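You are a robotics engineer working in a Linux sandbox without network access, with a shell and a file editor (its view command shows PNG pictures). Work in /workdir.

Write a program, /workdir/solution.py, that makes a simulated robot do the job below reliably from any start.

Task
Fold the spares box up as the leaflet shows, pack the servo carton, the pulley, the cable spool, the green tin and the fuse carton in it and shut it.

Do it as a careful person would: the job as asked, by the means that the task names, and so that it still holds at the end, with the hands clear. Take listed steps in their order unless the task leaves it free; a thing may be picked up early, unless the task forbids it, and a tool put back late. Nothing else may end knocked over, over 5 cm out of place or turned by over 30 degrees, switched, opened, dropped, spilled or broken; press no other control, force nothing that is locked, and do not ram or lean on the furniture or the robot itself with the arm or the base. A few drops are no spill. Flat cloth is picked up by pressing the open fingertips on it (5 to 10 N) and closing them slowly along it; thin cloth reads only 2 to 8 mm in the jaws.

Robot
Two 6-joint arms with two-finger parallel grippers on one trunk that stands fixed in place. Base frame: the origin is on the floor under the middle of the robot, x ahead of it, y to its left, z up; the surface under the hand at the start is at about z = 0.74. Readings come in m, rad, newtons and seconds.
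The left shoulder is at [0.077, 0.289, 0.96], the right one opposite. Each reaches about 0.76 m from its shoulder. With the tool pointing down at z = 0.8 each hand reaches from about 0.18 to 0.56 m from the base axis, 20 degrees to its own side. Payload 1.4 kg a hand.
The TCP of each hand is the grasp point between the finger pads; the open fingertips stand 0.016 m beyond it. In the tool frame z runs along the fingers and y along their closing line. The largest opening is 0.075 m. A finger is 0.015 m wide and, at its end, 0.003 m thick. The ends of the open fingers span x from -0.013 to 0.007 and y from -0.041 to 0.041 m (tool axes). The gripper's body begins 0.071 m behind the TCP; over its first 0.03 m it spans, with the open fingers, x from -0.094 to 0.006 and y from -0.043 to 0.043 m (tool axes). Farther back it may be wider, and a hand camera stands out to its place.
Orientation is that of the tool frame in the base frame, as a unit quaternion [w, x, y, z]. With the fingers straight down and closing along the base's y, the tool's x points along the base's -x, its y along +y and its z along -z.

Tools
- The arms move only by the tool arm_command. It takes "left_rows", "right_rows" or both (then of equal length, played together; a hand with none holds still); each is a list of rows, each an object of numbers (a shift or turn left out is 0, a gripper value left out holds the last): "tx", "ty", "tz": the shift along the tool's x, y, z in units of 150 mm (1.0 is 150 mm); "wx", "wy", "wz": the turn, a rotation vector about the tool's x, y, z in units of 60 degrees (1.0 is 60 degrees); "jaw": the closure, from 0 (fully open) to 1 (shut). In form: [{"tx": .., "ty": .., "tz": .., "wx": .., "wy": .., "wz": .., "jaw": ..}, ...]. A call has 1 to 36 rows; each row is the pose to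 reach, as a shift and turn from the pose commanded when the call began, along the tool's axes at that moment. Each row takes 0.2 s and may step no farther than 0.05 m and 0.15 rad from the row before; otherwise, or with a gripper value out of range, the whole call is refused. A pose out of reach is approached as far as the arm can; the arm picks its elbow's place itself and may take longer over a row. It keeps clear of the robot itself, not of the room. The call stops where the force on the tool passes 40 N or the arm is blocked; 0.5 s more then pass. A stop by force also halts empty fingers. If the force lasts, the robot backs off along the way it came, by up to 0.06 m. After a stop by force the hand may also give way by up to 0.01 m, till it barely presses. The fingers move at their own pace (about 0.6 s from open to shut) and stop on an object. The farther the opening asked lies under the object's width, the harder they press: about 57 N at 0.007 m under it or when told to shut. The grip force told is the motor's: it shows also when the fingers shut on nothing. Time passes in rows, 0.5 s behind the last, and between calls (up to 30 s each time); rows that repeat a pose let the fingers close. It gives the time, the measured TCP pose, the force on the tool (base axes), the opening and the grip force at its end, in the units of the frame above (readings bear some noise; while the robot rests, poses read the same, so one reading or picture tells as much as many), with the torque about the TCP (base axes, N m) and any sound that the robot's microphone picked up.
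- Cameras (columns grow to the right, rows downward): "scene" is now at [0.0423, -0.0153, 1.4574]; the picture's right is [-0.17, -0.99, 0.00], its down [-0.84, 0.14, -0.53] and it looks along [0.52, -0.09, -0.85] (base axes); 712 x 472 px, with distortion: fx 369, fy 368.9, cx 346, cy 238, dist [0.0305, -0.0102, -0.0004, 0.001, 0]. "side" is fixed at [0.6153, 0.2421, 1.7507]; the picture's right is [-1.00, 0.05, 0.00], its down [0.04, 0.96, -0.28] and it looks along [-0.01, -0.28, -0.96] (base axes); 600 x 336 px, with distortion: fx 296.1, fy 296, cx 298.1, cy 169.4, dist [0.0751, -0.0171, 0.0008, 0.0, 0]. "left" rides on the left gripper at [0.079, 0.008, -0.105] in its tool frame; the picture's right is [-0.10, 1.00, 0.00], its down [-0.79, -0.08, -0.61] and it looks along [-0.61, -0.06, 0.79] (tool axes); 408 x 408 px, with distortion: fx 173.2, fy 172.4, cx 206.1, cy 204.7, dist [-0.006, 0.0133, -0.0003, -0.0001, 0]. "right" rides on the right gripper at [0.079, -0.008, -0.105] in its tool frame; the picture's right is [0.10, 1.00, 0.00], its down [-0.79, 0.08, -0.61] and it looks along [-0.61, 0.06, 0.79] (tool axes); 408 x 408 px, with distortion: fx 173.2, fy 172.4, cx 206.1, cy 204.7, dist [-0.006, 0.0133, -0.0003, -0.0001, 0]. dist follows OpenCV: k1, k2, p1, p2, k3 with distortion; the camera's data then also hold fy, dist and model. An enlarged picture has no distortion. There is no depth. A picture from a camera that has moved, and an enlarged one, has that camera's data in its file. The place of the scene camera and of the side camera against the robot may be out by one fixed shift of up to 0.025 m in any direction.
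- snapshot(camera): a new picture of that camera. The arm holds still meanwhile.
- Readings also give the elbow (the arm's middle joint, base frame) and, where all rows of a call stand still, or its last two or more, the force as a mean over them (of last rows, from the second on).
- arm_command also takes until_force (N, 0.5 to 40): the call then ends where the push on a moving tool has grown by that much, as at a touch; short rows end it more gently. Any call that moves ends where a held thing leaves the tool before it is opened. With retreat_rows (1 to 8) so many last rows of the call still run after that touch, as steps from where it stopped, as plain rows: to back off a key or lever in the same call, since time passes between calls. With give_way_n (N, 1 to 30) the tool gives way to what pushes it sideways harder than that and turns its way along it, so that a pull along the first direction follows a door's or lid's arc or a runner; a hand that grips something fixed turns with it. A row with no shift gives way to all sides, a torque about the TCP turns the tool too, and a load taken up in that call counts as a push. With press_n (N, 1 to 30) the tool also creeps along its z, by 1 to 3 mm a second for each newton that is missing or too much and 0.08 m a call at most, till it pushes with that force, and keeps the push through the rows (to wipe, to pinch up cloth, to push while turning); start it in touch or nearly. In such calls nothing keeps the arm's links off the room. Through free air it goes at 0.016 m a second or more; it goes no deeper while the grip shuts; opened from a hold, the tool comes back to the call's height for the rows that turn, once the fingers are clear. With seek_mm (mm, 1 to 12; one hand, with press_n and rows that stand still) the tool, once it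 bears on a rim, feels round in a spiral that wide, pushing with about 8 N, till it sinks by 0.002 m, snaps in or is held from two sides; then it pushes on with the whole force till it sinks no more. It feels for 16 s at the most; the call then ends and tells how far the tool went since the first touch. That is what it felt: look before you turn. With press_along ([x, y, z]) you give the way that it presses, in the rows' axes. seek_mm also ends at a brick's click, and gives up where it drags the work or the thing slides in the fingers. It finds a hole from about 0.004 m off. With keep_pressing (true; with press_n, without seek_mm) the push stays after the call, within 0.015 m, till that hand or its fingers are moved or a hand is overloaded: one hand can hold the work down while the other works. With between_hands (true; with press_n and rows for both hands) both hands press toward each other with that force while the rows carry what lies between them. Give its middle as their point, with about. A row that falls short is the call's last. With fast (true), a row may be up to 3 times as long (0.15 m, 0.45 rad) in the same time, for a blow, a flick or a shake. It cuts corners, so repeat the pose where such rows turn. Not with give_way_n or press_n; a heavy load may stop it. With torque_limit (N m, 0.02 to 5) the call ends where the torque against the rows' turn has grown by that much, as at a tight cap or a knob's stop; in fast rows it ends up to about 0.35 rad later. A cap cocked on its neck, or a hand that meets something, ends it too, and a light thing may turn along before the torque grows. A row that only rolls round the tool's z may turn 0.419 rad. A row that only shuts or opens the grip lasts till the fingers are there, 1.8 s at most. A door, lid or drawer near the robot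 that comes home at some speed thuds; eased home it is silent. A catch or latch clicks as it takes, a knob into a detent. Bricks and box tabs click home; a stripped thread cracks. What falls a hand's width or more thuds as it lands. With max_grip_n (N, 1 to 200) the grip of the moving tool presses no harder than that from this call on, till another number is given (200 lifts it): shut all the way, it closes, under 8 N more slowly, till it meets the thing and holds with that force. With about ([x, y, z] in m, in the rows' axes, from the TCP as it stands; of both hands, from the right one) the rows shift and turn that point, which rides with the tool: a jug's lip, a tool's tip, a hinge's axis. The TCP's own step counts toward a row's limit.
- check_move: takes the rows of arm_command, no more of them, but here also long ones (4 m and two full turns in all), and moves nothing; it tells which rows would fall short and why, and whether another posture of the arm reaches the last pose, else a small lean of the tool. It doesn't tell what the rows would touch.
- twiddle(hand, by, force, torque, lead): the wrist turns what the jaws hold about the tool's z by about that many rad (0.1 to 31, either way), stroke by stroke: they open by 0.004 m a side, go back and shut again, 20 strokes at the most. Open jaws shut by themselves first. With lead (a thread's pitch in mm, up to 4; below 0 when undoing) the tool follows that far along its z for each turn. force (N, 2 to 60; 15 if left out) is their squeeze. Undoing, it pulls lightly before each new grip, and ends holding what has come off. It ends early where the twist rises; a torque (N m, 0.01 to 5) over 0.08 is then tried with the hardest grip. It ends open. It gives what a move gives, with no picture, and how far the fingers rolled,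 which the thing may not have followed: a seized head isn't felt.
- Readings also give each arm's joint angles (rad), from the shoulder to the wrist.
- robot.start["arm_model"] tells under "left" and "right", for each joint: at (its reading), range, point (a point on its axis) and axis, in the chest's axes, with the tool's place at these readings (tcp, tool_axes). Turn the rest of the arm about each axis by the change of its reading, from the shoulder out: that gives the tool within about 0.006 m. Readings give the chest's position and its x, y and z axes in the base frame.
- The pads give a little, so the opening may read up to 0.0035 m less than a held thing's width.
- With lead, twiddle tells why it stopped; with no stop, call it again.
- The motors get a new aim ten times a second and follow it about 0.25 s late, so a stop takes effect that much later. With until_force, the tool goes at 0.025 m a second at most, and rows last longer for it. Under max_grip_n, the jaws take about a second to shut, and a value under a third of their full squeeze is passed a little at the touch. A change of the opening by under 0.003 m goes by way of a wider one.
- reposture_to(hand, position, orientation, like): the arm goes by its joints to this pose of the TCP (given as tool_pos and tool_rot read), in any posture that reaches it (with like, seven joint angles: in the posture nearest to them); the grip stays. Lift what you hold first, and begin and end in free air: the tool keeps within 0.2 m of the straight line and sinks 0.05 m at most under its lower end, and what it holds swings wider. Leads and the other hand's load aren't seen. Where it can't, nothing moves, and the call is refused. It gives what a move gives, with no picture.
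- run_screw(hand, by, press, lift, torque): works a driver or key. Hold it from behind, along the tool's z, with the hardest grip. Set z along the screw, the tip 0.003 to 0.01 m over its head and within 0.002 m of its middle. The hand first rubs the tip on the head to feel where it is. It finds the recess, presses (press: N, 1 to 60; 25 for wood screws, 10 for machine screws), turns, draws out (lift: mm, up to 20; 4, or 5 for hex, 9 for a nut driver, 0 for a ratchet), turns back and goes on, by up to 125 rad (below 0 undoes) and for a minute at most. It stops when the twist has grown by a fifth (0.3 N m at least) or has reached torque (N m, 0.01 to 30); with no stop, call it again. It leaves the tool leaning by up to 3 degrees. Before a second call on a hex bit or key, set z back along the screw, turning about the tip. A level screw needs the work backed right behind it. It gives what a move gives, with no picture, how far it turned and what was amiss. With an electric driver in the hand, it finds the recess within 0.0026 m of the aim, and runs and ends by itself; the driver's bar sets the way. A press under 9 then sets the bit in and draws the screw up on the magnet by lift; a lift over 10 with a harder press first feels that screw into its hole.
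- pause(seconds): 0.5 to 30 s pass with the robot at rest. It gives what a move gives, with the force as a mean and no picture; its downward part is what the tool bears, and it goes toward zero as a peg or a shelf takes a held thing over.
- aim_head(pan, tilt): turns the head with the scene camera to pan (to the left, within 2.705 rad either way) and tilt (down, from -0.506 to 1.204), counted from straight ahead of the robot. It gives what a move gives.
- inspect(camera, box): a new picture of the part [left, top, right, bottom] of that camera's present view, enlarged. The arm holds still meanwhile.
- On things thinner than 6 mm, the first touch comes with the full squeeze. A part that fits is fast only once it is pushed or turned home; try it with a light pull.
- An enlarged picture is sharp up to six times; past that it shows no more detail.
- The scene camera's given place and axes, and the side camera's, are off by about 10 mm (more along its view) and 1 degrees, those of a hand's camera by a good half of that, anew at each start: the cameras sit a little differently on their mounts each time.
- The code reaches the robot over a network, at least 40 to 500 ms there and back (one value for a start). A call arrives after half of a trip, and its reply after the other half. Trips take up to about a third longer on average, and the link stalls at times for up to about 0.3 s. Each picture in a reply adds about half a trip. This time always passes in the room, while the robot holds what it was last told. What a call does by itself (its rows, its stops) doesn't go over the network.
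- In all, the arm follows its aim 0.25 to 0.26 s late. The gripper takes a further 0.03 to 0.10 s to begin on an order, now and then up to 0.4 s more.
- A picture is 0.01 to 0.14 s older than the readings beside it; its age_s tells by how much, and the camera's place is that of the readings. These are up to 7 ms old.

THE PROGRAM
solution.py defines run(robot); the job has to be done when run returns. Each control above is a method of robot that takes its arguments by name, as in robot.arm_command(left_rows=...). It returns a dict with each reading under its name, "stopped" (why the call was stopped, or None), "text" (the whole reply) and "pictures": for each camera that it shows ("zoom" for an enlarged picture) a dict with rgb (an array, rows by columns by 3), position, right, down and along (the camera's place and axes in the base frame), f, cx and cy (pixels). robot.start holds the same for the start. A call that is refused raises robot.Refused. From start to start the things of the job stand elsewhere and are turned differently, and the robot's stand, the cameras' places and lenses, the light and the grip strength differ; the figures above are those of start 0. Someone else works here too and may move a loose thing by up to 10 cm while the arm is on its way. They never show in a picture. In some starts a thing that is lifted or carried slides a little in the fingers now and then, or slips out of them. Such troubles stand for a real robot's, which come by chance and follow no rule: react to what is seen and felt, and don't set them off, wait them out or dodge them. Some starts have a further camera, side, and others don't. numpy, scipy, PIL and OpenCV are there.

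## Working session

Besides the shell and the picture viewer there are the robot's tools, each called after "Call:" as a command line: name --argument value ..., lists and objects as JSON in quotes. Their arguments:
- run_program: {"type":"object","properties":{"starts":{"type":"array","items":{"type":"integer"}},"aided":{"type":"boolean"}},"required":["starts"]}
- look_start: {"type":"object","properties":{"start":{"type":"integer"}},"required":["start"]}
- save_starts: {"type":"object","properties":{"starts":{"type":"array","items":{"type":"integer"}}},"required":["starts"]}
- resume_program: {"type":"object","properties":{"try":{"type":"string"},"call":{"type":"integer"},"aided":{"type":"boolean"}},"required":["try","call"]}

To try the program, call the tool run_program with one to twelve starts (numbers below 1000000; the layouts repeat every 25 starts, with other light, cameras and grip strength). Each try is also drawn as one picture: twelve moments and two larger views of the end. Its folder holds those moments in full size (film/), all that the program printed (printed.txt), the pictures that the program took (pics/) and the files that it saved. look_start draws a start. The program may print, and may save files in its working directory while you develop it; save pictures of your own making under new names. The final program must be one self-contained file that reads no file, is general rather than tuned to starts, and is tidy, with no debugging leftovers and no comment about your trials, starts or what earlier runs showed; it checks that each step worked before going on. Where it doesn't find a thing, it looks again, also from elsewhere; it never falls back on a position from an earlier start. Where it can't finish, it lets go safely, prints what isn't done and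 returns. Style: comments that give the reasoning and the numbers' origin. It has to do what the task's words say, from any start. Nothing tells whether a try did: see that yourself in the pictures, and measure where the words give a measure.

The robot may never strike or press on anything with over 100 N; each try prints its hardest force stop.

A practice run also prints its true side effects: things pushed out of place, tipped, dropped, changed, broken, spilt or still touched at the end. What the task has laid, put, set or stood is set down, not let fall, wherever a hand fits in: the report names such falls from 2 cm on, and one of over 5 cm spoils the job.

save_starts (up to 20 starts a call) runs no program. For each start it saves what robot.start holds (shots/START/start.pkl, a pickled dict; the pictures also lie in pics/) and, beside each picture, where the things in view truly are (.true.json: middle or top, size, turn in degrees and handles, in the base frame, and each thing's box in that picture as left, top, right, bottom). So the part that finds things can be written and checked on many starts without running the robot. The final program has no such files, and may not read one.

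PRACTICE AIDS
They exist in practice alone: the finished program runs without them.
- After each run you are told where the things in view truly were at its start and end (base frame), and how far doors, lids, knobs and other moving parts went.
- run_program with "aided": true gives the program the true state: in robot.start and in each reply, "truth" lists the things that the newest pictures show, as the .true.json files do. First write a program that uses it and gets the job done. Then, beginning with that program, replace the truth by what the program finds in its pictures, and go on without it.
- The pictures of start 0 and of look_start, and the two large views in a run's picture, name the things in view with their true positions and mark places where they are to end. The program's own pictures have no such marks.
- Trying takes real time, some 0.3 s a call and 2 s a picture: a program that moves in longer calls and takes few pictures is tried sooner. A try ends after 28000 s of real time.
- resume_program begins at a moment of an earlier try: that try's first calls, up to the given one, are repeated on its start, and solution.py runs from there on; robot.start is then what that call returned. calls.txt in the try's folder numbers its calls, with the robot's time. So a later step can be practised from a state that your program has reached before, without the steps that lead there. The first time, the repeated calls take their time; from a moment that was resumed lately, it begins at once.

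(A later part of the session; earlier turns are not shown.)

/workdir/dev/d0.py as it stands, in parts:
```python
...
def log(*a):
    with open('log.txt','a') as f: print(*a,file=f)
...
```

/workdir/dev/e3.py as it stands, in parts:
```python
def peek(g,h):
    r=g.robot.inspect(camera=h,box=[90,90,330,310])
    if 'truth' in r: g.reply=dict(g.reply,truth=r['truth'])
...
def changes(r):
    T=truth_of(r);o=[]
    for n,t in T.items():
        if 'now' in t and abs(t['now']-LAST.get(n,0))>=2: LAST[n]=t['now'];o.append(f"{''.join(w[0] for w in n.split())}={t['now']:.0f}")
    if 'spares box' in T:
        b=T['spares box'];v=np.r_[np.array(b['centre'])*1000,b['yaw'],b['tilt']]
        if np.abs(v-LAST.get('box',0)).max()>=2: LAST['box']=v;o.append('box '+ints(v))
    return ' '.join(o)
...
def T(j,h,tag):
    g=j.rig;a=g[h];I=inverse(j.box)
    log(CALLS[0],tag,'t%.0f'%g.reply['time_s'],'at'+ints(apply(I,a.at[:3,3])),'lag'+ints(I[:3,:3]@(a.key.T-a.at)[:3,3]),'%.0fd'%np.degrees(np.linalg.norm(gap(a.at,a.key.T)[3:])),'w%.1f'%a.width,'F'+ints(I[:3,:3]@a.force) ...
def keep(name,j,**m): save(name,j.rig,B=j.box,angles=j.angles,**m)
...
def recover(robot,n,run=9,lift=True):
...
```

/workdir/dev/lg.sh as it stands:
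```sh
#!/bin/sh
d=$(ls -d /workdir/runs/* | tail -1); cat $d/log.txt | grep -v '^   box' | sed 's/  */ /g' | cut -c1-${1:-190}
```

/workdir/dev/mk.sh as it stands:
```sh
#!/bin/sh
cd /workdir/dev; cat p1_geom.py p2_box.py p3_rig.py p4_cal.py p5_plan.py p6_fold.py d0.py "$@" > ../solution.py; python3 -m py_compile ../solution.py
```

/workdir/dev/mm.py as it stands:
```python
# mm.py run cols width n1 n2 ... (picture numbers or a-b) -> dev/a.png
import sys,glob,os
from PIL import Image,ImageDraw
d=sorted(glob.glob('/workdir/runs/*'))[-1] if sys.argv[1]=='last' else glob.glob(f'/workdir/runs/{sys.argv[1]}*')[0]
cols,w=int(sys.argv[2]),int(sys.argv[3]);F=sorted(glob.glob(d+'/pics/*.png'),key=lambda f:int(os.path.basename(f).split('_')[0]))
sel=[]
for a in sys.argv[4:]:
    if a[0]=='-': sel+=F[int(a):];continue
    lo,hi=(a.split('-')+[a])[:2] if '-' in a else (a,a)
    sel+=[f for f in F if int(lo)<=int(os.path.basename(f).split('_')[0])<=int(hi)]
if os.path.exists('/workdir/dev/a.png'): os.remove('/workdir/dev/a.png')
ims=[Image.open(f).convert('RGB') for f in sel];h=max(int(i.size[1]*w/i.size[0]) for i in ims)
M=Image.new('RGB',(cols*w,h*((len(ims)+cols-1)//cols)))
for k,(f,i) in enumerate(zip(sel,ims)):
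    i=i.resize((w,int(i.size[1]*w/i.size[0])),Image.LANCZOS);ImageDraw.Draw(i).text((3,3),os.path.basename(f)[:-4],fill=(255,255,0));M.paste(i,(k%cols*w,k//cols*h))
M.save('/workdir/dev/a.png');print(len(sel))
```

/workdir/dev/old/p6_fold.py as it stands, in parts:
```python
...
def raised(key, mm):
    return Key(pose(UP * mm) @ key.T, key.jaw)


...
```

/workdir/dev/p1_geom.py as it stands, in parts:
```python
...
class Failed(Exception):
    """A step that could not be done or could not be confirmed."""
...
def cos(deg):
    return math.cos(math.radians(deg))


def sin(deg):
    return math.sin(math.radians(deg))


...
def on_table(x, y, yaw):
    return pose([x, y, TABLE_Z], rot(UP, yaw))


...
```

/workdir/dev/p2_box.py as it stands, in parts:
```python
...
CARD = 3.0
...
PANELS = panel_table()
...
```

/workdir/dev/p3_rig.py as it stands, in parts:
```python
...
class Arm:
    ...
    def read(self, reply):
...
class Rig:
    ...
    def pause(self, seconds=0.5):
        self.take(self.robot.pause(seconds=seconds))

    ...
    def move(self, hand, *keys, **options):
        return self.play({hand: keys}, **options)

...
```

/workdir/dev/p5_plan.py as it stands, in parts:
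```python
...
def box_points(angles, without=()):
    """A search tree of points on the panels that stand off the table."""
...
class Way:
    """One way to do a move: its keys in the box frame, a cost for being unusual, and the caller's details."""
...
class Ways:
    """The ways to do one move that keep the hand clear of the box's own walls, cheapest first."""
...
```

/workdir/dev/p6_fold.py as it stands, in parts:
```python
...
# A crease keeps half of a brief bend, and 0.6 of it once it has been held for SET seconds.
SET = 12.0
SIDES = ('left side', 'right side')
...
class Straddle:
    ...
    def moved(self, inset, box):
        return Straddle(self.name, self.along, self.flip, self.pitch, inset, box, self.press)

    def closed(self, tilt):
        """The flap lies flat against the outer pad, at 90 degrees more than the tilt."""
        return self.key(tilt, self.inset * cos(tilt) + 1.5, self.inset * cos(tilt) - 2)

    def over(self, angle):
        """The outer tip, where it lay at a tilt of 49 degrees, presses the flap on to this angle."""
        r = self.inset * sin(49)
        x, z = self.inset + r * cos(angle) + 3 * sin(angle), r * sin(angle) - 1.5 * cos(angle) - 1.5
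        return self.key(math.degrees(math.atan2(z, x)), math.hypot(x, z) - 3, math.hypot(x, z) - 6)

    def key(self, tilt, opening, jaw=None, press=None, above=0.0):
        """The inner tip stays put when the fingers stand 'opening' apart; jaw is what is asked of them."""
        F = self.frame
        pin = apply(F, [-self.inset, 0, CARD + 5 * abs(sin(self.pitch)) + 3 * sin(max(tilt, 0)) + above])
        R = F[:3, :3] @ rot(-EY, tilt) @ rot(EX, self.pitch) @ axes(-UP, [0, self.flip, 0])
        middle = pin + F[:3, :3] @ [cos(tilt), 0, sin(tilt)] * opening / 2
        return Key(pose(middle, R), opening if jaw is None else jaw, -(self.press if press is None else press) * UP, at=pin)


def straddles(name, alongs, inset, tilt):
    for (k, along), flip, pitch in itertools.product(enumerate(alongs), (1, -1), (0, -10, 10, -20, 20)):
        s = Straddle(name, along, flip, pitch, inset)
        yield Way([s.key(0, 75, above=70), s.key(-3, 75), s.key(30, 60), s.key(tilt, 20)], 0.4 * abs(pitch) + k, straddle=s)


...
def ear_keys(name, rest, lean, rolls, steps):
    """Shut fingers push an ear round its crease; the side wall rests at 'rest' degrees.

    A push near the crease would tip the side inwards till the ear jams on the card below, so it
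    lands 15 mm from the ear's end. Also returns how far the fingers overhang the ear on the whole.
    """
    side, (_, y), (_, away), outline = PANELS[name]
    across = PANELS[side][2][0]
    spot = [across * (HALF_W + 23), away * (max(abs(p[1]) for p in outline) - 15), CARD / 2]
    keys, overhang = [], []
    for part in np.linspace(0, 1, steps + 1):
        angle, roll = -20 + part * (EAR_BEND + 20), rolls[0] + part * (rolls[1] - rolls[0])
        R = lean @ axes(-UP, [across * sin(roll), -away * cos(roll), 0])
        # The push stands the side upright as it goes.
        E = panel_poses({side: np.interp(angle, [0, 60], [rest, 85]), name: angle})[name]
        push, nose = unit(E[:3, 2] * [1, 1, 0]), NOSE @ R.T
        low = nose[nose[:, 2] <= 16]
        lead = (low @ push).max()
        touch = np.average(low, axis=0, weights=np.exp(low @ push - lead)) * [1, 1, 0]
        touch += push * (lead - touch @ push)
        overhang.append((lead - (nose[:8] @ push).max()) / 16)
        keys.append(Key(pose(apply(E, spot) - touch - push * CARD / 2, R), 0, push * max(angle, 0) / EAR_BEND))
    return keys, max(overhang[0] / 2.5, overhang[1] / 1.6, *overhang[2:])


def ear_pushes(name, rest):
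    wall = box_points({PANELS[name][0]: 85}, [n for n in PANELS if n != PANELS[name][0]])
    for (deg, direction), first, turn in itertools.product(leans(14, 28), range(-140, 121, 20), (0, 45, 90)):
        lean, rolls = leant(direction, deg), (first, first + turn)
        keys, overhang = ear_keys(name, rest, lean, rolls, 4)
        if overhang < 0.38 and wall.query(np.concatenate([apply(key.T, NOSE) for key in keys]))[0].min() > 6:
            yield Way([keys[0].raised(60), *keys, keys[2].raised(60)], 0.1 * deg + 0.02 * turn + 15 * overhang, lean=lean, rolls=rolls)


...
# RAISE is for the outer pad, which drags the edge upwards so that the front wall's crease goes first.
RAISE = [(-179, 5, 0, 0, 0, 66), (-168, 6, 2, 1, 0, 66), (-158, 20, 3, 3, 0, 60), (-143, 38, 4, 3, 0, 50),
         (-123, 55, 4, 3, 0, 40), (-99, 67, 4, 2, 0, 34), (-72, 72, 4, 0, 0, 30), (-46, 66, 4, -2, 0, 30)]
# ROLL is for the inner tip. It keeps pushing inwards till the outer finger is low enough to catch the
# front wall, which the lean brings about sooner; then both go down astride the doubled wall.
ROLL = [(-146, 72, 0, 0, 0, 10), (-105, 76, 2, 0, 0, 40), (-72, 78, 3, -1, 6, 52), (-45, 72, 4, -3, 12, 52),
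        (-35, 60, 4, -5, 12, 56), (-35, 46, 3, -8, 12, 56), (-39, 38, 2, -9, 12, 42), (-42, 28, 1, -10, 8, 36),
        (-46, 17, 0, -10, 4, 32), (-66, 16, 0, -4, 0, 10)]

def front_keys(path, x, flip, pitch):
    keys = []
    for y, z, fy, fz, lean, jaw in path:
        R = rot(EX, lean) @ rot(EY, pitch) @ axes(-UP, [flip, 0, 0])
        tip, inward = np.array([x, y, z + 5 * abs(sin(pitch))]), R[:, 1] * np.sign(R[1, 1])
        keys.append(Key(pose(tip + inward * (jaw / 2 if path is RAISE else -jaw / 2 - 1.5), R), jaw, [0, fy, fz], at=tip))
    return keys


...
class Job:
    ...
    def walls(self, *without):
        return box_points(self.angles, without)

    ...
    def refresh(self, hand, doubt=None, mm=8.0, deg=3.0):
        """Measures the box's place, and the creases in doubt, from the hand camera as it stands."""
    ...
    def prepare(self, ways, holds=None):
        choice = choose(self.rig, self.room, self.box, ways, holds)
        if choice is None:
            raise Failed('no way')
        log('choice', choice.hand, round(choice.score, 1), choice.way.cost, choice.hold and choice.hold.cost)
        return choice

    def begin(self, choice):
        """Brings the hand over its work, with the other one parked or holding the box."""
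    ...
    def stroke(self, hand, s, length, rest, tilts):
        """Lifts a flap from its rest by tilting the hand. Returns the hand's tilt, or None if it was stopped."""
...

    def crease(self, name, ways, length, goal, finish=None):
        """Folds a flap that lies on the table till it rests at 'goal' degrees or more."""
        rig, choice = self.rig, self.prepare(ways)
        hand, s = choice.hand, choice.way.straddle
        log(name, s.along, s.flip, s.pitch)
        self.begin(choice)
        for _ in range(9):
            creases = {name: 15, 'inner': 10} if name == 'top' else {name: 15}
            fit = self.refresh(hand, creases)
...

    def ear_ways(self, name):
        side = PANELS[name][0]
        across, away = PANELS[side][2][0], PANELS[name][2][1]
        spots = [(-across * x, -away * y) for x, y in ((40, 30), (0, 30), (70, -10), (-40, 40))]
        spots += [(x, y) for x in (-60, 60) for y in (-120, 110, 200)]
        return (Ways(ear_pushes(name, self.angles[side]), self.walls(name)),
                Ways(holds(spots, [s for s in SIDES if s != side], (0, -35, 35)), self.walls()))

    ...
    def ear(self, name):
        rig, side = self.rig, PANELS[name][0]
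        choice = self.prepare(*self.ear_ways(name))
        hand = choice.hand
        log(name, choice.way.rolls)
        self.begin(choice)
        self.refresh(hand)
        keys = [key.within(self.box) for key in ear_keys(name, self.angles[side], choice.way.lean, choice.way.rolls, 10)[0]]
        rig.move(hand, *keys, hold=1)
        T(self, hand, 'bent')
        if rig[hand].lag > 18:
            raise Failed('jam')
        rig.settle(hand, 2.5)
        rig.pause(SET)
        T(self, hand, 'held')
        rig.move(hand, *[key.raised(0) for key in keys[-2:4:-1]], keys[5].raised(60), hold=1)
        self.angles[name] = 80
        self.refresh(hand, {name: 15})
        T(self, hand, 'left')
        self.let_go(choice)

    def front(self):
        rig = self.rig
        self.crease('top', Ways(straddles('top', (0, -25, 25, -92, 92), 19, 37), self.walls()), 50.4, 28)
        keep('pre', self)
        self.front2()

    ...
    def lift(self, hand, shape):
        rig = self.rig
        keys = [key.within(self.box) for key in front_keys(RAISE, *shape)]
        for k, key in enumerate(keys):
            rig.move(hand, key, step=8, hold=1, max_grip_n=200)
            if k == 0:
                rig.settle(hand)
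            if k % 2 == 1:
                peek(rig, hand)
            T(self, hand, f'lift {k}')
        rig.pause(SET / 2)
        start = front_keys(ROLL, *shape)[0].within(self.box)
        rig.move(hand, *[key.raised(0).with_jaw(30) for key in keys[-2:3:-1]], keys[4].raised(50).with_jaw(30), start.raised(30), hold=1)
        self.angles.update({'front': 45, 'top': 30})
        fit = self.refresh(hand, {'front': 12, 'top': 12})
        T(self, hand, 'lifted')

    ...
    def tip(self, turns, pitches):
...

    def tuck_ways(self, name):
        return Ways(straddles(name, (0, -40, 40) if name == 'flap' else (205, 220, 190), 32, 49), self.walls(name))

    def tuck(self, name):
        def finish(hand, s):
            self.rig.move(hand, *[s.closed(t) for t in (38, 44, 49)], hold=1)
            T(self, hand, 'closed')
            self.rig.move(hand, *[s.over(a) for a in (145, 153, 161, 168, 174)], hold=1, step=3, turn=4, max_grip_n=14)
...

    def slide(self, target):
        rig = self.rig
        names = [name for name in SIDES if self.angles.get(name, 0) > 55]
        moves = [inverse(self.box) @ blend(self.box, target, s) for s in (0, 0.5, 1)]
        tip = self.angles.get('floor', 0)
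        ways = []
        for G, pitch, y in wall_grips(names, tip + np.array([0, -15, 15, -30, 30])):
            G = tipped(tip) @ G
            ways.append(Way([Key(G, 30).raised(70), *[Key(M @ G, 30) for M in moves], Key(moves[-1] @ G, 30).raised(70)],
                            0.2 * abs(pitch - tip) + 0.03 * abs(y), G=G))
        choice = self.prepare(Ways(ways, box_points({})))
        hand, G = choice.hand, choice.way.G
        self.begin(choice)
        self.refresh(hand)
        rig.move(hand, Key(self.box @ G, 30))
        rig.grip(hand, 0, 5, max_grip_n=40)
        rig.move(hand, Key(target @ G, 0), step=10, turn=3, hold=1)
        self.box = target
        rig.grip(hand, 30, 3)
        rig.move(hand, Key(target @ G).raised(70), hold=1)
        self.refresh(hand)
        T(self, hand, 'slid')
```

```bash
cd /workdir/dev; python3 - <<'EOF'
s=open('p6_fold.py').read()
a=s.index("    def over(self, angle):");b=s.index("    def key(self, tilt")
s=s[:a]+'''    def over(self, angle, press=None):
        """The outer tip, halfway up the flap's back, presses it over to this angle."""
        r = self.inset / 2
        x, z = self.inset + r * cos(angle) + 1.5 * sin(angle), r * sin(angle) - 1.5 * cos(angle) - 1.5
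        return self.key(math.degrees(math.atan2(z, x)), math.hypot(x, z), math.hypot(x, z) - 1.5, press)

'''+s[b:]
s=s.replace('''def straddles(name, alongs, inset, tilt):''','''def straddles(name, alongs, inset, tilt, length=None):''')
s=s.replace('''        yield Way([s.key(0, 75, above=70), s.key(-3, 75), s.key(30, 60), s.key(tilt, 20)], 0.4 * abs(pitch) + k, straddle=s)
''','''        keys = [s.key(0, 75, above=70), s.key(-3, 75), s.key(30, 60), s.key(tilt, 20)]
        yield Way(keys + ([s.moved(length, np.eye(4)).over(120)] if length else []), 0.4 * abs(pitch) + k, straddle=s)
''')
a=s.index("    def crease(self");b=s.index("    def ear_ways")
s=s[:a]+'''    def press_over(self, hand, s, bend):
        """Presses a standing flap over, with the inner tip far enough in for the flap's edge to pass."""
        rig = self.rig
        angles = np.linspace(90, bend, 6)
        if not rig.move(hand, s.key(0, 75, press=0, above=8), s.key(0, 75, press=0), *[s.key(0, 75, press=10)] * 2,
                        *[s.over(a, min(s.press, a / 7)) for a in angles], step=3, turn=4, hold=1, max_grip_n=20):
            rig.pause(SET)
        T(self, hand, f'over {bend:.0f}')
        rig.move(hand, s.over(120, 10), s.over(90, 8), s.key(10, 75, press=4), step=6)

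    def crease(self, name, ways, length, least, aim=None):
        """Folds a flap that lies on the table till it rests at 'least' degrees or more.

        With an aim, it is stood up and then pressed over so far that it springs back to about that.
        """
        rig, choice = self.rig, self.prepare(ways)
        hand, s = choice.hand, choice.way.straddle
        log(name, s.along, s.flip, s.pitch)
        self.begin(choice)
        bend = None
        for _ in range(10):
            creases = {name: 15, 'inner': 10} if name == 'top' else {name: 15}
            fit = self.refresh(hand, creases)
            self.angles.update({k: max(0.0, fit.angles[k]) for k in creases})
            rest = self.angles[name] + 0.87 * self.angles['inner'] if name == 'top' else self.angles[name]
            log('  rest', round(rest), changes(rig.reply))
            if rest >= least:
                return
            if aim and rest > 50:
                s = s.moved(min(length, 71 - length * cos(rest)), self.box)
                bend = min(178.0, aim / KEPT if bend is None else bend + (aim - rest) / KEPT)
                rig.move(hand, s.key(0, 75, press=0, above=55), s.key(0, 75, press=0, above=20))
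                self.press_over(hand, s, bend)
                self.angles[name] = aim
            else:
                s = s.moved(min(68.5 - length * cos(rest), 75 - length), self.box)
                rig.move(hand, s.key(-3, 75, press=0, above=20))
                # While the flap is flat, only the pad's last 3 mm bear on it, so that stroke is short. The
                # wall top shares its bend with the inner wall, and needs a long one to keep any of it.
                tilts = (0, 3, 6, 10, 14, 18) if rest < 6 else (2, 8, 13, 19, 25, 30)
                tilt = self.stroke(hand, s, length, rest, tilts if aim else (*tilts, tilts[-1] / 2 + 18, 37)) or 0
                if not tilt:
                    s.press = max(15.0, s.press - 3)
                self.angles[name] = min(rest + 15, 45) if aim else self.angles[name] + 8
                # Under about 25 degrees of rest, closing the jaws only drags the box along.
                if aim and tilt and rest > 22 and not rig.move(hand, s.closed(30), s.closed(34), step=3, hold=2):
                    self.angles[name] = 60
                if tilt and (self.angles[name] == 60 or not aim):
                    rig.pause(SET / 2)
                    T(self, hand, 'held')
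                rig.move(hand, s.key(tilt, 75, press=8), s.key(tilt / 3, 75, press=0, above=3))
            rig.move(hand, s.key(0, 75, press=0, above=70), hold=1)
        raise Failed(f'the {name} would not fold')

    def side(self, name):
        self.crease(name, Ways(straddles(name, (0,), 24, 34, 45), self.walls(name)), 45, 84.5, 87.5)

'''+s[b:]
s=s.replace("SET = 12.0","SET, KEPT = 12.0, 0.585")
a=s.index("    def tuck_ways");b=s.index("    def slide")
s=s[:a]+'''    def tuck_ways(self, name):
        return Ways(straddles(name, (0, -40, 40) if name == 'flap' else (205, 220, 190), 32, 34, 37), self.walls(name))

    def tuck(self, name):
        self.crease(name, self.tuck_ways(name), *((35.2, 95, 100) if name == 'flap' else (36.2, 91, 95)))

'''+s[b:]
s=s.replace("[rest, 85]), name: angle})","[rest, max(rest, 87)]), name: angle})").replace("box_points({PANELS[name][0]: 85}","box_points({PANELS[name][0]: 88}")
s=s.replace("rig.move(hand, *[key.raised(0) for key in keys[-2:4:-1]], keys[5].raised(60), hold=1)","rig.move(hand, keys[9].raised(0), keys[8].raised(0), keys[8].raised(60), hold=1)")
s=s.replace("yield Way([keys[0].raised(60), *keys, keys[2].raised(60)]","yield Way([keys[0].raised(60), *keys, keys[3].raised(60)]")
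s=s.replace("- 15), CARD / 2]","- 17), CARD / 2]").replace("lands 15 mm","lands 17 mm")
open('p6_fold.py','w').write(s)
EOF
cat > e2.py <<'EOF'
@guarded
def run(robot):
    j,g=recover(robot,153);j.angles['right side']=75
    j.side('left side')
    j.slide(on_table(440,10,-92))
    j.side('right side')
    keep('sides',j)
    for n in ('left front ear','right front ear','left back ear','right back ear'):
        j.ear(n)
    keep('ears',j)
    j.front()
    keep('front',j)
EOF
./mk.sh e3.py e2.py
```

```text
(no output)
```

Call:
resume_program --try "033_start16" --call 153 --aided true

```text
start 16: the program ran to its end; ended at 541 s after 62 calls; force stops 0; side effects: none; picture: runs/036_start16/film.png
truly, at the start (base frame, m): spares box middle [0.343, 0.111, 0.741], turned -84.0 degrees; servo carton middle [0.406, 0.399, 0.757], turned 139.0 degrees; spares box inside top [0.345, 0.112, 0.743], turned -84.0 degrees; pulley middle [0.334, 0.469, 0.756], turned 139.0 degrees; cable spool middle [0.473, 0.474, 0.756], turned 139.0 degrees; green tin middle [0.412, 0.559, 0.756], turned 139.0 degrees; fuse carton middle [0.526, 0.551, 0.755], turned 139.0 degrees; spares box right front ear middle [0.257, -0.033, 0.741], turned to -0.0 degrees (shut 90.0, open 0.0); spares box front wall middle [0.244, 0.1, 0.741], turned to -0.0 degrees (shut 90.0, open 0.0); spares box wall top middle [0.219, 0.098, 0.741], turned to -0.0 degrees (shut 90.0, open 0.0); spares box inner wall middle [0.193, 0.095, 0.741], turned to -0.0 degrees (shut 90.0, open 0.0); spares box right side middle [0.358, -0.022, 0.741], turned to 0.0 degrees (shut 90.0, open 0.0); spares tray middle [0.432, 0.503, 0.746], turned 139.0 degrees; spares box left side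 middle [0.328, 0.245, 0.741], turned to 0.0 degrees (shut 90.0, open 0.0); spares box right back ear middle [0.456, -0.011, 0.741], turned to 0.0 degrees (shut 90.0, open 0.0); spares box back wall middle [0.442, 0.122, 0.741], turned to -0.0 degrees (shut 90.0, open 0.0)
truly, at the end (base frame, m): spares box middle [0.351, -0.004, 0.742], turned -80.0 degrees; servo carton middle [0.406, 0.399, 0.757], turned 139.0 degrees; spares box inside top [0.352, -0.004, 0.743], turned -80.0 degrees; pulley middle [0.334, 0.469, 0.756], turned 139.0 degrees; cable spool middle [0.473, 0.474, 0.756], turned 139.0 degrees; green tin middle [0.412, 0.559, 0.756], turned 139.0 degrees; fuse carton middle [0.526, 0.551, 0.755], turned 139.0 degrees; spares box left side middle [0.331, 0.108, 0.764], turned to 82.3 degrees (shut 90.0, open 0.0); spares box left back ear middle [0.428, 0.126, 0.764], turned to -1.0 degrees (shut 90.0, open 0.0); spares box left front ear middle [0.23, 0.091, 0.764], turned to -0.9 degrees (shut 90.0, open 0.0); spares box back wall middle [0.448, 0.013, 0.742], turned to 0.0 degrees (shut 90.0, open 0.0); spares box front wall middle [0.253, -0.022, 0.742], turned to 0.2 degrees (shut 90.0, open 0.0); spares box wall top middle [0.227, -0.026, 0.742], turned to -0.0 degrees (shut 90.0, open 0.0); spares box inner wall middle [0.202, -0.031, 0.742], turned to -0.0 degrees (shut 90.0, open 0.0); spares box left lid wing middle [0.522, 0.152, 0.742], turned to 0.3 degrees (shut 90.0, open 0.0); spares box right side middle [0.371, -0.12, 0.763], turned to 74.1 degrees (shut 90.0, open 0.0)
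truly, parts that move: spares box right front ear turns from 90 (shut) to 0 (open) degrees: -0 at the start, -0 to -0 on the way, -0 at the end; spares box front wall turns from 90 (shut) to 0 (open) degrees: -0 at the start, -0 to 0.2 on the way, 0.2 at the end; spares box wall top turns from 90 (shut) to 0 (open) degrees: -0 at the start, -0 to -0 on the way, -0 at the end; spares box inner wall turns from 90 (shut) to 0 (open) degrees: -0 at the start, -0 to -0 on the way, -0 at the end; spares box right side turns from 90 (shut) to 0 (open) degrees: 0 at the start, 0 to 74.8 on the way, 74.1 at the end; spares box left side turns from 90 (shut) to 0 (open) degrees: 0 at the start, 0 to 137.2 on the way, 82.3 at the end; spares box right back ear turns from 90 (shut) to 0 (open) degrees: 0 at the start, 0 to 0 on the way, 0 at the end; spares box back wall turns from 90 (shut) to 0 (open) degrees: -0 at the start, -0 to 0.2 on the way, 0 at the end
```

```bash
cd /workdir/dev; ./lg.sh 150 | grep -v ' fit'; python3 mm.py last 4 330 -8
```

```text
recovered [343. 97.] -84.0 {'left side': 77.7}
choice left 17.2 0.0 None
left side 0 1 0
 rest 76 ls=78 box (346 100 741 -84 0)
162 over 150 t348 at(-86 2 10) lag(6 -2 -0) 3d w27.2 F(1 1 18) ls=137 lbe=-6 lfe=-6 rs=75 box (346 103 741 -84 0) 
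 rest 80 ls=81 lbe=-0 lfe=-0 box (346 101 741 -84 0)
168 over 163 t371 at(-92 1 8) lag(14 -1 -1) 4d w23.6 F(1 1 19) ls=136 lbe=-4 lfe=-4 box (346 104 741 -84 0) 
 rest 80 ls=81 lbe=-1 lfe=-1 box (345 101 741 -84 0)
173 over 176 t384 at(-108 -1 11) lag(0 0 0) 0d w26.8 F(-1 1 2) ls=84 stopped in row 29 (left hand): the held thing left the tool; the comma
 rest 80 ls=81 box (348 78 741 -84 0)
178 over 178 t396 at(-109 -2 9) lag(0 0 0) 0d w25.7 F(-0 0 1) ls=83 stopped in row 30 (left hand): the held thing left the tool; the comma
 rest 79 box (351 57 742 -83 0)
184 over 178 t422 at(-98 2 5) lag(20 -2 -2) 6d w22.3 F(-3 1 23) ls=107 
 rest 80 ls=82 box (350 43 741 -82 0)
190 over 178 t448 at(-96 2 5) lag(18 -2 -1) 6d w22.8 F(-2 1 22) ls=129 
 rest 81 ls=82 box (350 32 742 -82 0)
195 over 178 t461 at(-105 0 10) lag(0 0 0) 0d w21.5 F(-1 1 -0) ls=90 box (351 30 741 -82 0) stopped in row 30 (left hand): the held thing left the too
 rest 82 ls=82 box (352 17 742 -81 0)
201 over 178 t486 at(-98 2 5) lag(20 -2 -2) 6d w23.2 F(-2 1 24) ls=108 box (352 19 741 -81 0) 
 rest 81 ls=82 box (352 11 741 -81 0)
207 over 178 t512 at(-100 2 5) lag(22 -2 -1) 6d w22.2 F(-2 1 24) ls=100 
 rest 81 ls=82 box (351 2 741 -80 0)
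213 over 178 t537 at(-99 1 4) lag(22 -1 -1) 6d w23.0 F(-3 1 24) ls=102 box (351 4 741 -80 0) 
Traceback (most recent call last):
 File "solution.py", line 1556, in run
 try: f(robot)
 File "solution.py", line 1563, in run
 j.side('left side')
 File "solution.py", line 1307, in side
 self.crease(name, Ways(straddles(name, (0,), 24, 34, 45), self.walls(name)), 45, 84.5, 87.5)
 File "solution.py", line 1304, in crease
 raise Failed(f'the {name} would not fold')
<run_path>.Failed: the left side would not fold

8
```

```bash
cd /workdir/dev
python3 - <<'EOF'
s=open('p6_fold.py').read()
s=s.replace("def crease(self, name, ways, length, least, aim=None):","def crease(self, name, ways, length, least, aim=None, most=178.0):")
s=s.replace("bend = min(178.0, aim","bend = min(most, aim")
s=s.replace("45, 84.5, 87.5)","45, 79.0, 82.0, 140.0)")
s=s.replace("hold=1, max_grip_n=20)","hold=1, max_grip_n=14)")
s=s.replace(", (-72, 72, 4, 0, 0, 30), (-46, 66, 4, -2, 0, 30)]",", (-72, 70, 3, 0, 0, 30)]")
s=s.replace("[(-179, 5, 0, 0, 0, 66), (-168, 6, 2, 1, 0, 66), (-158, 20, 3, 3, 0, 60), (-143, 38, 4, 3, 0, 50),\n         (-123, 55, 4, 3, 0, 40), (-99, 67, 4, 2, 0, 34)","[(-179, 5, 0, 0, 0, 66), (-168, 6, 1, 1, 0, 66), (-158, 20, 2, 3, 0, 60), (-143, 38, 2.5, 3, 0, 50),\n         (-123, 55, 3, 3, 0, 40), (-99, 67, 3, 2, 0, 34)")
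s=s.replace("50.4, 28)","50.4, 22)")
s=s.replace("{'front': 45, 'top': 30}","{'front': 38, 'top': 30}")
open('p6_fold.py','w').write(s)
EOF
cat > e2.py <<'EOF'
@guarded
def run(robot):
    j,g=recover(robot,153);j.angles['right side']=75
    j.side('left side')
    j.slide(on_table(440,10,-92))
    j.side('right side')
    keep('sides',j)
    for n in ('left front ear','right front ear','left back ear','right back ear'):
        j.ear(n)
    keep('ears',j)
    j.front()
    keep('front',j)
EOF
python3 - <<'EOF'
s=open('/workdir/dev/p6_fold.py').read()
a=s.index("ROLL = [");b=s.index("def front_keys")
s=s[:a]+'''ROLL = [(-154, 66, 0, 0, 0, 10), (-110, 76, 1, 0, 0, 40), (-76, 79, 2, -1, 6, 52), (-48, 73, 2, -2, 12, 52),
        (-36, 60, 2, -4, 12, 56), (-33, 50, 1, -5, 12, 58), (-39, 47, 0, -6, 12, 56), (-40, 38, 0, -9, 12, 44),
        (-42, 28, 1, -10, 8, 36), (-46, 17, 0, -10, 4, 32), (-66, 16, 0, -4, 0, 10)]


'''+s[b:]
s=s.replace('''            if k % 2 == 1:
                peek(rig, hand)
            T(self, hand, f'key {k}')''','''            if k in (3, 5, 6, 7, 9):
                peek(rig, hand)
            T(self, hand, f'key {k}')''').replace('''            if k % 2 == 1:
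                peek(rig, hand)
            T(self, hand, f'lift {k}')''','''            T(self, hand, f'lift {k}')''')
open('/workdir/dev/p6_fold.py','w').write(s)
EOF
./mk.sh e3.py e2.py
```

```text
(no output)
```

Call:
resume_program --try "033_start16" --call 153 --aided true

```text
start 16: the program ran to its end; ended at 557 s after 65 calls; force stops 0; side effects: none; picture: runs/037_start16/film.png
truly, at the start (base frame, m): spares box middle [0.343, 0.111, 0.741], turned -84.0 degrees; servo carton middle [0.406, 0.399, 0.757], turned 139.0 degrees; spares box inside top [0.345, 0.112, 0.743], turned -84.0 degrees; pulley middle [0.334, 0.469, 0.756], turned 139.0 degrees; cable spool middle [0.473, 0.474, 0.756], turned 139.0 degrees; green tin middle [0.412, 0.559, 0.756], turned 139.0 degrees; fuse carton middle [0.526, 0.551, 0.755], turned 139.0 degrees; spares box right front ear middle [0.257, -0.033, 0.741], turned to -0.0 degrees (shut 90.0, open 0.0); spares box front wall middle [0.244, 0.1, 0.741], turned to -0.0 degrees (shut 90.0, open 0.0); spares box wall top middle [0.219, 0.098, 0.741], turned to -0.0 degrees (shut 90.0, open 0.0); spares box inner wall middle [0.193, 0.095, 0.741], turned to -0.0 degrees (shut 90.0, open 0.0); spares box right side middle [0.358, -0.022, 0.741], turned to 0.0 degrees (shut 90.0, open 0.0); spares tray middle [0.432, 0.503, 0.746], turned 139.0 degrees; spares box left side middle [0.328, 0.245, 0.741], turned to 0.0 degrees (shut 90.0, open 0.0); spares box right back ear middle [0.456, -0.011, 0.741], turned to 0.0 degrees (shut 90.0, open 0.0); spares box back wall middle [0.442, 0.122, 0.741], turned to -0.0 degrees (shut 90.0, open 0.0)
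truly, at the end (base frame, m): spares box middle [0.345, 0.115, 0.741], turned -85.0 degrees; servo carton middle [0.406, 0.399, 0.757], turned 139.0 degrees; spares box inside top [0.346, 0.115, 0.743], turned -85.0 degrees; pulley middle [0.334, 0.469, 0.756], turned 139.0 degrees; cable spool middle [0.473, 0.474, 0.756], turned 139.0 degrees; green tin middle [0.412, 0.559, 0.756], turned 139.0 degrees; fuse carton middle [0.526, 0.551, 0.755], turned 139.0 degrees; spares box left side middle [0.335, 0.23, 0.764], turned to 80.4 degrees (shut 90.0, open 0.0); spares box left back ear middle [0.433, 0.239, 0.764], turned to -0.8 degrees (shut 90.0, open 0.0); spares box left front ear middle [0.233, 0.221, 0.764], turned to -0.8 degrees (shut 90.0, open 0.0); spares box back wall middle [0.444, 0.123, 0.742], turned to 0.0 degrees (shut 90.0, open 0.0); spares box front wall middle [0.246, 0.106, 0.742], turned to 0.0 degrees (shut 90.0, open 0.0); spares box wall top middle [0.22, 0.104, 0.742], turned to -0.1 degrees (shut 90.0, open 0.0); spares box inner wall middle [0.195, 0.102, 0.742], turned to -0.0 degrees (shut 90.0, open 0.0); spares box left lid wing middle [0.529, 0.255, 0.742], turned to 0.3 degrees (shut 90.0, open 0.0); spares box right side middle [0.355, -0.002, 0.763], turned to 74.6 degrees (shut 90.0, open 0.0)
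truly, parts that move: spares box right front ear turns from 90 (shut) to 0 (open) degrees: -0 at the start, -0 to -0 on the way, -0 at the end; spares box front wall turns from 90 (shut) to 0 (open) degrees: -0 at the start, -0 to 0.2 on the way, 0 at the end; spares box wall top turns from 90 (shut) to 0 (open) degrees: -0 at the start, -0.1 to -0 on the way, -0.1 at the end; spares box inner wall turns from 90 (shut) to 0 (open) degrees: -0 at the start, -0 to -0 on the way, -0 at the end; spares box right side turns from 90 (shut) to 0 (open) degrees: 0 at the start, 0 to 74.8 on the way, 74.6 at the end; spares box left side turns from 90 (shut) to 0 (open) degrees: 0 at the start, 0 to 136.5 on the way, 80.4 at the end; spares box right back ear turns from 90 (shut) to 0 (open) degrees: 0 at the start, 0 to 0 on the way, 0 at the end; spares box back wall turns from 90 (shut) to 0 (open) degrees: -0 at the start, -0 to 0.1 on the way, 0 at the end
```

```bash
cd /workdir/dev; ./lg.sh 150 | grep -v ' fit\|choice'; python3 mm.py last 4 330 -8
```

```text
recovered [343. 97.] -84.0 {'left side': 77.7}
left side 0 1 0
 rest 76 ls=78 box (346 100 741 -84 0)
162 over 140 t347 at(-83 2 11) lag(2 -2 1) 1d w30.5 F(0 1 19) ls=134 rs=75 box (346 102 741 -84 0) 
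 rest 77 ls=78
168 over 140 t370 at(-83 1 11) lag(3 -1 0) 1d w30.8 F(-1 -0 19) ls=134 
 rest 77 ls=78
174 over 140 t393 at(-82 1 11) lag(1 -1 0) 0d w30.9 F(-0 -0 19) ls=136 lbe=-3 lfe=-3 box (346 104 741 -84 0) 
 rest 79 ls=80
180 over 140 t416 at(-83 0 11) lag(2 -0 1) 1d w30.6 F(-0 0 19) ls=134 box (346 106 741 -84 0) 
 rest 78 ls=80
186 over 140 t439 at(-82 1 11) lag(2 -1 0) 1d w30.7 F(-0 0 19) ls=135 box (346 108 741 -85 0) 
 rest 78 ls=80
192 over 140 t462 at(-83 1 11) lag(2 -1 0) 1d w31.0 F(-0 0 19) ls=134 
 rest 78 ls=80
198 over 140 t485 at(-82 1 11) lag(1 -1 0) 1d w31.3 F(0 0 19) ls=135 box (345 110 741 -85 0) 
 rest 78 ls=80
204 over 140 t509 at(-83 2 11) lag(2 -2 0) 1d w31.2 F(-0 -0 19) ls=134 box (345 112 741 -85 0) 
 rest 78 ls=80
210 over 140 t532 at(-83 1 11) lag(2 -1 0) 1d w30.9 F(-1 -0 19) ls=134 box (345 114 741 -85 0) 
 rest 78 ls=80
216 over 140 t554 at(-82 1 11) lag(1 -1 1) 1d w31.0 F(1 1 19) ls=136 
Traceback (most recent call last):
 File "solution.py", line 1554, in run
 try: f(robot)
 File "solution.py", line 1561, in run
 j.side('left side')
 File "solution.py", line 1307, in side
 self.crease(name, Ways(straddles(name, (0,), 24, 34, 45), self.walls(name)), 45, 79.0, 82.0, 140.0)
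 File "solution.py", line 1304, in crease
 raise Failed(f'the {name} would not fold')
<run_path>.Failed: the left side would not fold

8
```

```bash
cd /workdir/dev; python3 - <<'EOF'
s=open('p6_fold.py').read()
a=s.index("    def crease(self");b=s.index("    def ear_ways")
t=s[a:b]
t=t.replace("least, aim=None, most=178.0):","least, bend=None):").replace("With an aim, it is stood up and then pressed over so far that it springs back to about that.","With a bend, it is stood up and then pressed over that far, which has to be done at least once.")
t=t.replace("        bend = None\n","        pressed = bend is None\n").replace("if rest >= least:","if pressed and rest >= least:").replace("if aim and rest > 50:","if bend and rest > 50:")
t=t.replace("                bend = min(most, aim / KEPT if bend is None else bend + (aim - rest) / KEPT)\n","")
t=t.replace("self.angles[name] = aim","self.angles[name], pressed = bend * KEPT, True").replace(" aim "," bend ").replace("not aim","not bend")
t=t.replace("45, 79.0, 82.0, 140.0)","45, 77.5, 145)")
s=s[:a]+t+s[b:]
s=s.replace("*((35.2, 95, 100) if name == 'flap' else (36.2, 91, 95))","35.2 if name == 'flap' else 36.2, 76, 165")
s=s.replace("hold=1, max_grip_n=14)","hold=1, max_grip_n=16)")
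open('p6_fold.py','w').write(s)
EOF
grep -n "aim" p6_fold.py; ./mk.sh e3.py e2.py
```

```text
(no output)
```

Call:
resume_program --try "033_start16" --call 153 --aided true

```text
start 16: the program ran to its end; ended at 717 s after 144 calls; force stops 0; side effects: none; picture: runs/038_start16/film.png
truly, at the start (base frame, m): spares box middle [0.343, 0.111, 0.741], turned -84.0 degrees; servo carton middle [0.406, 0.399, 0.757], turned 139.0 degrees; spares box inside top [0.345, 0.112, 0.743], turned -84.0 degrees; pulley middle [0.334, 0.469, 0.756], turned 139.0 degrees; cable spool middle [0.473, 0.474, 0.756], turned 139.0 degrees; green tin middle [0.412, 0.559, 0.756], turned 139.0 degrees; fuse carton middle [0.526, 0.551, 0.755], turned 139.0 degrees; spares box right front ear middle [0.257, -0.033, 0.741], turned to -0.0 degrees (shut 90.0, open 0.0); spares box front wall middle [0.244, 0.1, 0.741], turned to -0.0 degrees (shut 90.0, open 0.0); spares box wall top middle [0.219, 0.098, 0.741], turned to -0.0 degrees (shut 90.0, open 0.0); spares box inner wall middle [0.193, 0.095, 0.741], turned to -0.0 degrees (shut 90.0, open 0.0); spares box right side middle [0.358, -0.022, 0.741], turned to 0.0 degrees (shut 90.0, open 0.0); spares tray middle [0.432, 0.503, 0.746], turned 139.0 degrees; spares box left side middle [0.328, 0.245, 0.741], turned to 0.0 degrees (shut 90.0, open 0.0); spares box right back ear middle [0.456, -0.011, 0.741], turned to 0.0 degrees (shut 90.0, open 0.0); spares box back wall middle [0.442, 0.122, 0.741], turned to -0.0 degrees (shut 90.0, open 0.0)
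truly, at the end (base frame, m): spares box middle [0.444, 0.011, 0.741], turned -92.0 degrees; servo carton middle [0.406, 0.399, 0.757], turned 139.0 degrees; spares box inside top [0.446, 0.011, 0.743], turned -92.0 degrees; pulley middle [0.334, 0.469, 0.756], turned 139.0 degrees; cable spool middle [0.473, 0.474, 0.756], turned 139.0 degrees; green tin middle [0.412, 0.559, 0.756], turned 139.0 degrees; fuse carton middle [0.526, 0.551, 0.755], turned 139.0 degrees; spares box left front ear middle [0.368, 0.1, 0.768], turned to 80.4 degrees (shut 90.0, open 0.0); spares box inner wall middle [0.358, 0.014, 0.797], turned to 44.9 degrees (shut 90.0, open 0.0); spares box right back ear middle [0.521, -0.081, 0.767], turned to 76.6 degrees (shut 90.0, open 0.0); spares box wall top middle [0.34, 0.014, 0.78], turned to 45.1 degrees (shut 90.0, open 0.0); spares box right side middle [0.441, -0.104, 0.764], turned to 81.1 degrees (shut 90.0, open 0.0); spares box front wall middle [0.353, 0.014, 0.759], turned to 51.8 degrees (shut 90.0, open 0.0); spares box left side middle [0.447, 0.126, 0.764], turned to 81.1 degrees (shut 90.0, open 0.0); spares box back wall middle [0.543, 0.009, 0.742], turned to 0.1 degrees (shut 90.0, open 0.0); spares box right front ear middle [0.364, -0.074, 0.768], turned to 80.4 degrees (shut 90.0, open 0.0)
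truly, parts that move: spares box right front ear turns from 90 (shut) to 0 (open) degrees: -0 at the start, -3 to 139.7 on the way, 80.4 at the end; spares box front wall turns from 90 (shut) to 0 (open) degrees: -0 at the start, -0.2 to 93.9 on the way, 51.8 at the end; spares box wall top turns from 90 (shut) to 0 (open) degrees: -0 at the start, -0 to 85.5 on the way, 45.1 at the end; spares box inner wall turns from 90 (shut) to 0 (open) degrees: -0 at the start, -1.3 to 85.6 on the way, 44.9 at the end; spares box right side turns from 90 (shut) to 0 (open) degrees: 0 at the start, 0 to 135.9 on the way, 81.1 at the end; spares box left side turns from 90 (shut) to 0 (open) degrees: 0 at the start, 0 to 136.9 on the way, 81.1 at the end; spares box right back ear turns from 90 (shut) to 0 (open) degrees: 0 at the start, -3 to 143.2 on the way, 76.6 at the end; spares box back wall turns from 90 (shut) to 0 (open) degrees: -0 at the start, -0.1 to 0.4 on the way, 0.1 at the end
```

```bash
cd /workdir/dev; ./lg.sh 150 | grep -v ' fit\|choice'; python3 mm.py last 4 330 -8
```

```text
recovered [343. 97.] -84.0 {'left side': 77.7}
left side 0 1 0
 rest 76 ls=78 box (346 100 741 -84 0)
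162 over 145 t347 at(-84 2 11) lag(4 -2 -0) 2d w30.0 F(1 1 19) ls=137 lbe=-5 lfe=-5 rs=75 box (346 102 741 -84 0) 
 rest 79 ls=81 lbe=-1 lfe=-1
173 slid t364 at(-111 3 86) lag(1 2 4) 1d w30.3 F(-1 0 -1) box (442 13 742 -92 0) 
right side 0 -1 20
 rest 72 
179 over 145 t390 at(84 -4 10) lag(-4 4 2) 1d w29.4 F(-0 1 19) rs=136 rfe=-3 rbe=-3 box (442 11 741 -91 0) 
 rest 79 rs=81 rfe=-1
saved sides after call 182
left front ear (40, 40)
187 bent t415 at(-80 -41 27) lag(5 1 -1) 1d w0.7 F(-1 -2 0) lfe=133 ls=78 
189 held t428 at(-77 -39 26) lag(1 -1 0) 0d w0.7 F(-0 -1 0) 
191 left t430 at(-67 -70 82) lag(-2 2 4) 1d w0.7 F(-0 0 -0) lfe=80 rbe=-1 ls=74 
right front ear (60, 60)
198 bent t459 at(86 -53 26) lag(-6 5 -0) 1d w0.0 F(1 -2 2) rfe=140 rs=89 
200 held t472 at(80 -47 26) lag(-0 -2 -1) 0d w0.0 F(0 -1 0) rfe=136 rs=84 
202 left t474 at(63 -66 84) lag(6 -3 3) 1d w0.0 F(0 0 -1) rfe=80 rs=78 
left back ear (40, 40)
209 bent t500 at(-84 52 25) lag(5 -4 1) 1d w0.8 F(-0 -0 1) lbe=143 ls=84 
213 held t516 at(-78 47 26) lag(-0 1 -0) 0d w0.7 F(-0 -0 0) lbe=136 ls=80 
215 left t518 at(-70 73 81) lag(-7 -1 5) 1d w0.7 F(-1 0 -0) lbe=79 ls=73 
right back ear (80, 80)
222 bent t545 at(86 61 26) lag(-4 -7 -0) 1d w0.0 F(-1 3 1) rbe=140 rs=87 
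226 held t560 at(82 54 27) lag(0 0 -1) 0d w0.0 F(-0 1 1) rbe=133 rs=78 
228 left t562 at(70 73 82) lag(3 -1 4) 1d w0.0 F(1 -2 -1) rbe=77 
saved ears after call 229
top 25 1 -20
 rest 1 
235 stroke 63 t586 at(29 -128 21) lag(-4 -1 5) 2d w54.4 F(-0 -2 18) wt=8 box (438 12 742 -92 0) 
236 held t592 at(28 -127 21) lag(-3 -1 5) 2d w52.2 F(-1 1 19) 
 rest 9 
242 stroke 62 t603 at(28 -131 20) lag(-3 4 5) 1d w48.6 F(0 -2 18) box (436 11 742 -92 0) 
243 held t609 at(28 -130 19) lag(-3 3 6) 1d w46.3 F(-1 -1 18) 
 rest 9 box (440 12 742 -92 0)
249 stroke 62 t625 at(28 -131 22) lag(-3 3 3) 1d w57.8 F(-1 -1 18) iw=13 wt=41 box (437 12 742 -92 0) 
250 held t631 at(28 -131 22) lag(-3 3 3) 1d w57.8 F(-0 -1 19) 
 rest 19 iw=-1 wt=20
256 stroke 58 t646 at(30 -129 20) lag(-5 5 4) 2d w49.1 F(-0 -3 19) iw=10 wt=56 box (439 12 742 -92 0) 
257 held t653 at(30 -131 19) lag(-5 7 5) 2d w44.1 F(-0 -1 17) iw=1 wt=26 box (443 11 742 -91 0) 
 rest 28 
saved pre after call 260
roll (-65, -1, -20)
266 lift 0 t674 at(-65 -145 7) lag(-0 -1 -1) 0d w65.8 F(0 0 0) 
267 lift 1 t675 at(-64 -133 9) lag(-1 -2 -1) 1d w65.9 F(-0 -2 -0) 
268 lift 2 t676 at(-65 -129 22) lag(0 1 -0) 0d w60.4 F(-0 -2 0) wt=34 fw=4 
269 lift 3 t678 at(-65 -118 39) lag(0 0 1) 0d w50.0 F(-1 -3 -1) iw=7 wt=46 fw=10 
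270 lift 4 t679 at(-65 -100 57) lag(-0 -3 -0) 1d w39.8 F(-0 -4 -2) iw=9 wt=52 fw=24 
271 lift 5 t681 at(-65 -84 70) lag(0 2 -1) 0d w34.3 F(-0 -3 -0) iw=7 wt=47 fw=45 
272 lift 6 t682 at(-66 -57 75) lag(1 0 -4) 1d w29.9 F(-1 -3 2) lfe=82 rs=76 fw=69 rfe=83 
275 lifted t692 at(-66 -160 95) lag(2 -0 3) 1d w9.3 F(1 -0 0) iw=1 wt=26 lfe=80 rfe=80 fw=38 
saved roll after call 275
276 key 0 t694 at(-65 -161 68) lag(0 0 -1) 1d w9.3 F(-1 0 1) 
277 key 1 t695 at(-65 -133 79) lag(0 2 -1) 0d w39.4 F(-0 -2 2) iw=4 wt=37 fw=47 
278 key 2 t697 at(-65 -104 79) lag(0 1 -1) 0d w51.8 F(1 -1 2) lfe=82 wt=40 fw=69 rfe=83 
280 key 3 t699 at(-66 -75 70) lag(1 -0 -1) 0d w51.8 F(0 -1 2) lfe=101 fw=91 rfe=99 
281 key 4 t700 at(-66 -67 58) lag(1 2 -2) 0d w56.4 F(-0 -3 5) lfe=111 wt=56 iw=11 rs=79 fw=94 ls=79 rfe=111 
283 key 5 t702 at(-65 -67 52) lag(-0 4 -6) 1d w58.1 F(-0 -4 10) lfe=114 wt=63 iw=14 rs=82 ls=82 rfe=114 
285 key 6 t704 at(-64 -67 50) lag(-1 -1 -7) 1d w55.4 F(-1 -2 9) wt=66 
287 key 7 t705 at(-64 -62 42) lag(-1 -1 -7) 1d w44.1 F(0 -0 12) lfe=111 wt=81 fw=91 rs=90 ls=90 rfe=112 
288 key 8 t706 at(-64 -59 40) lag(-1 -3 -13) 2d w36.2 F(-2 -6 19) lfe=109 wt=86 rs=92 ls=92 rfe=109 
290 key 9 t708 at(-64 -58 39) lag(-1 -5 -21) 2d w35.1 F(-2 -5 23) wt=80 iw=25 
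291 key 10 t709 at(-63 -71 37) lag(-2 -1 -19) 1d w12.0 F(-4 -5 15) lfe=90 wt=84 iw=81 fw=88 rs=89 ls=89 rfe=90 
293 pinched t711 at(-64 -69 37) lag(-1 -3 -19) 1d w11.3 F(-2 -4 15) wt=79 iw=86 
296 left t714 at(-68 -70 82) lag(3 2 5) 1d w30.7 F(-1 0 -0) lfe=80 rs=81 iw=45 wt=45 fw=52 ls=81 rfe=80 
saved front after call 297
8
```

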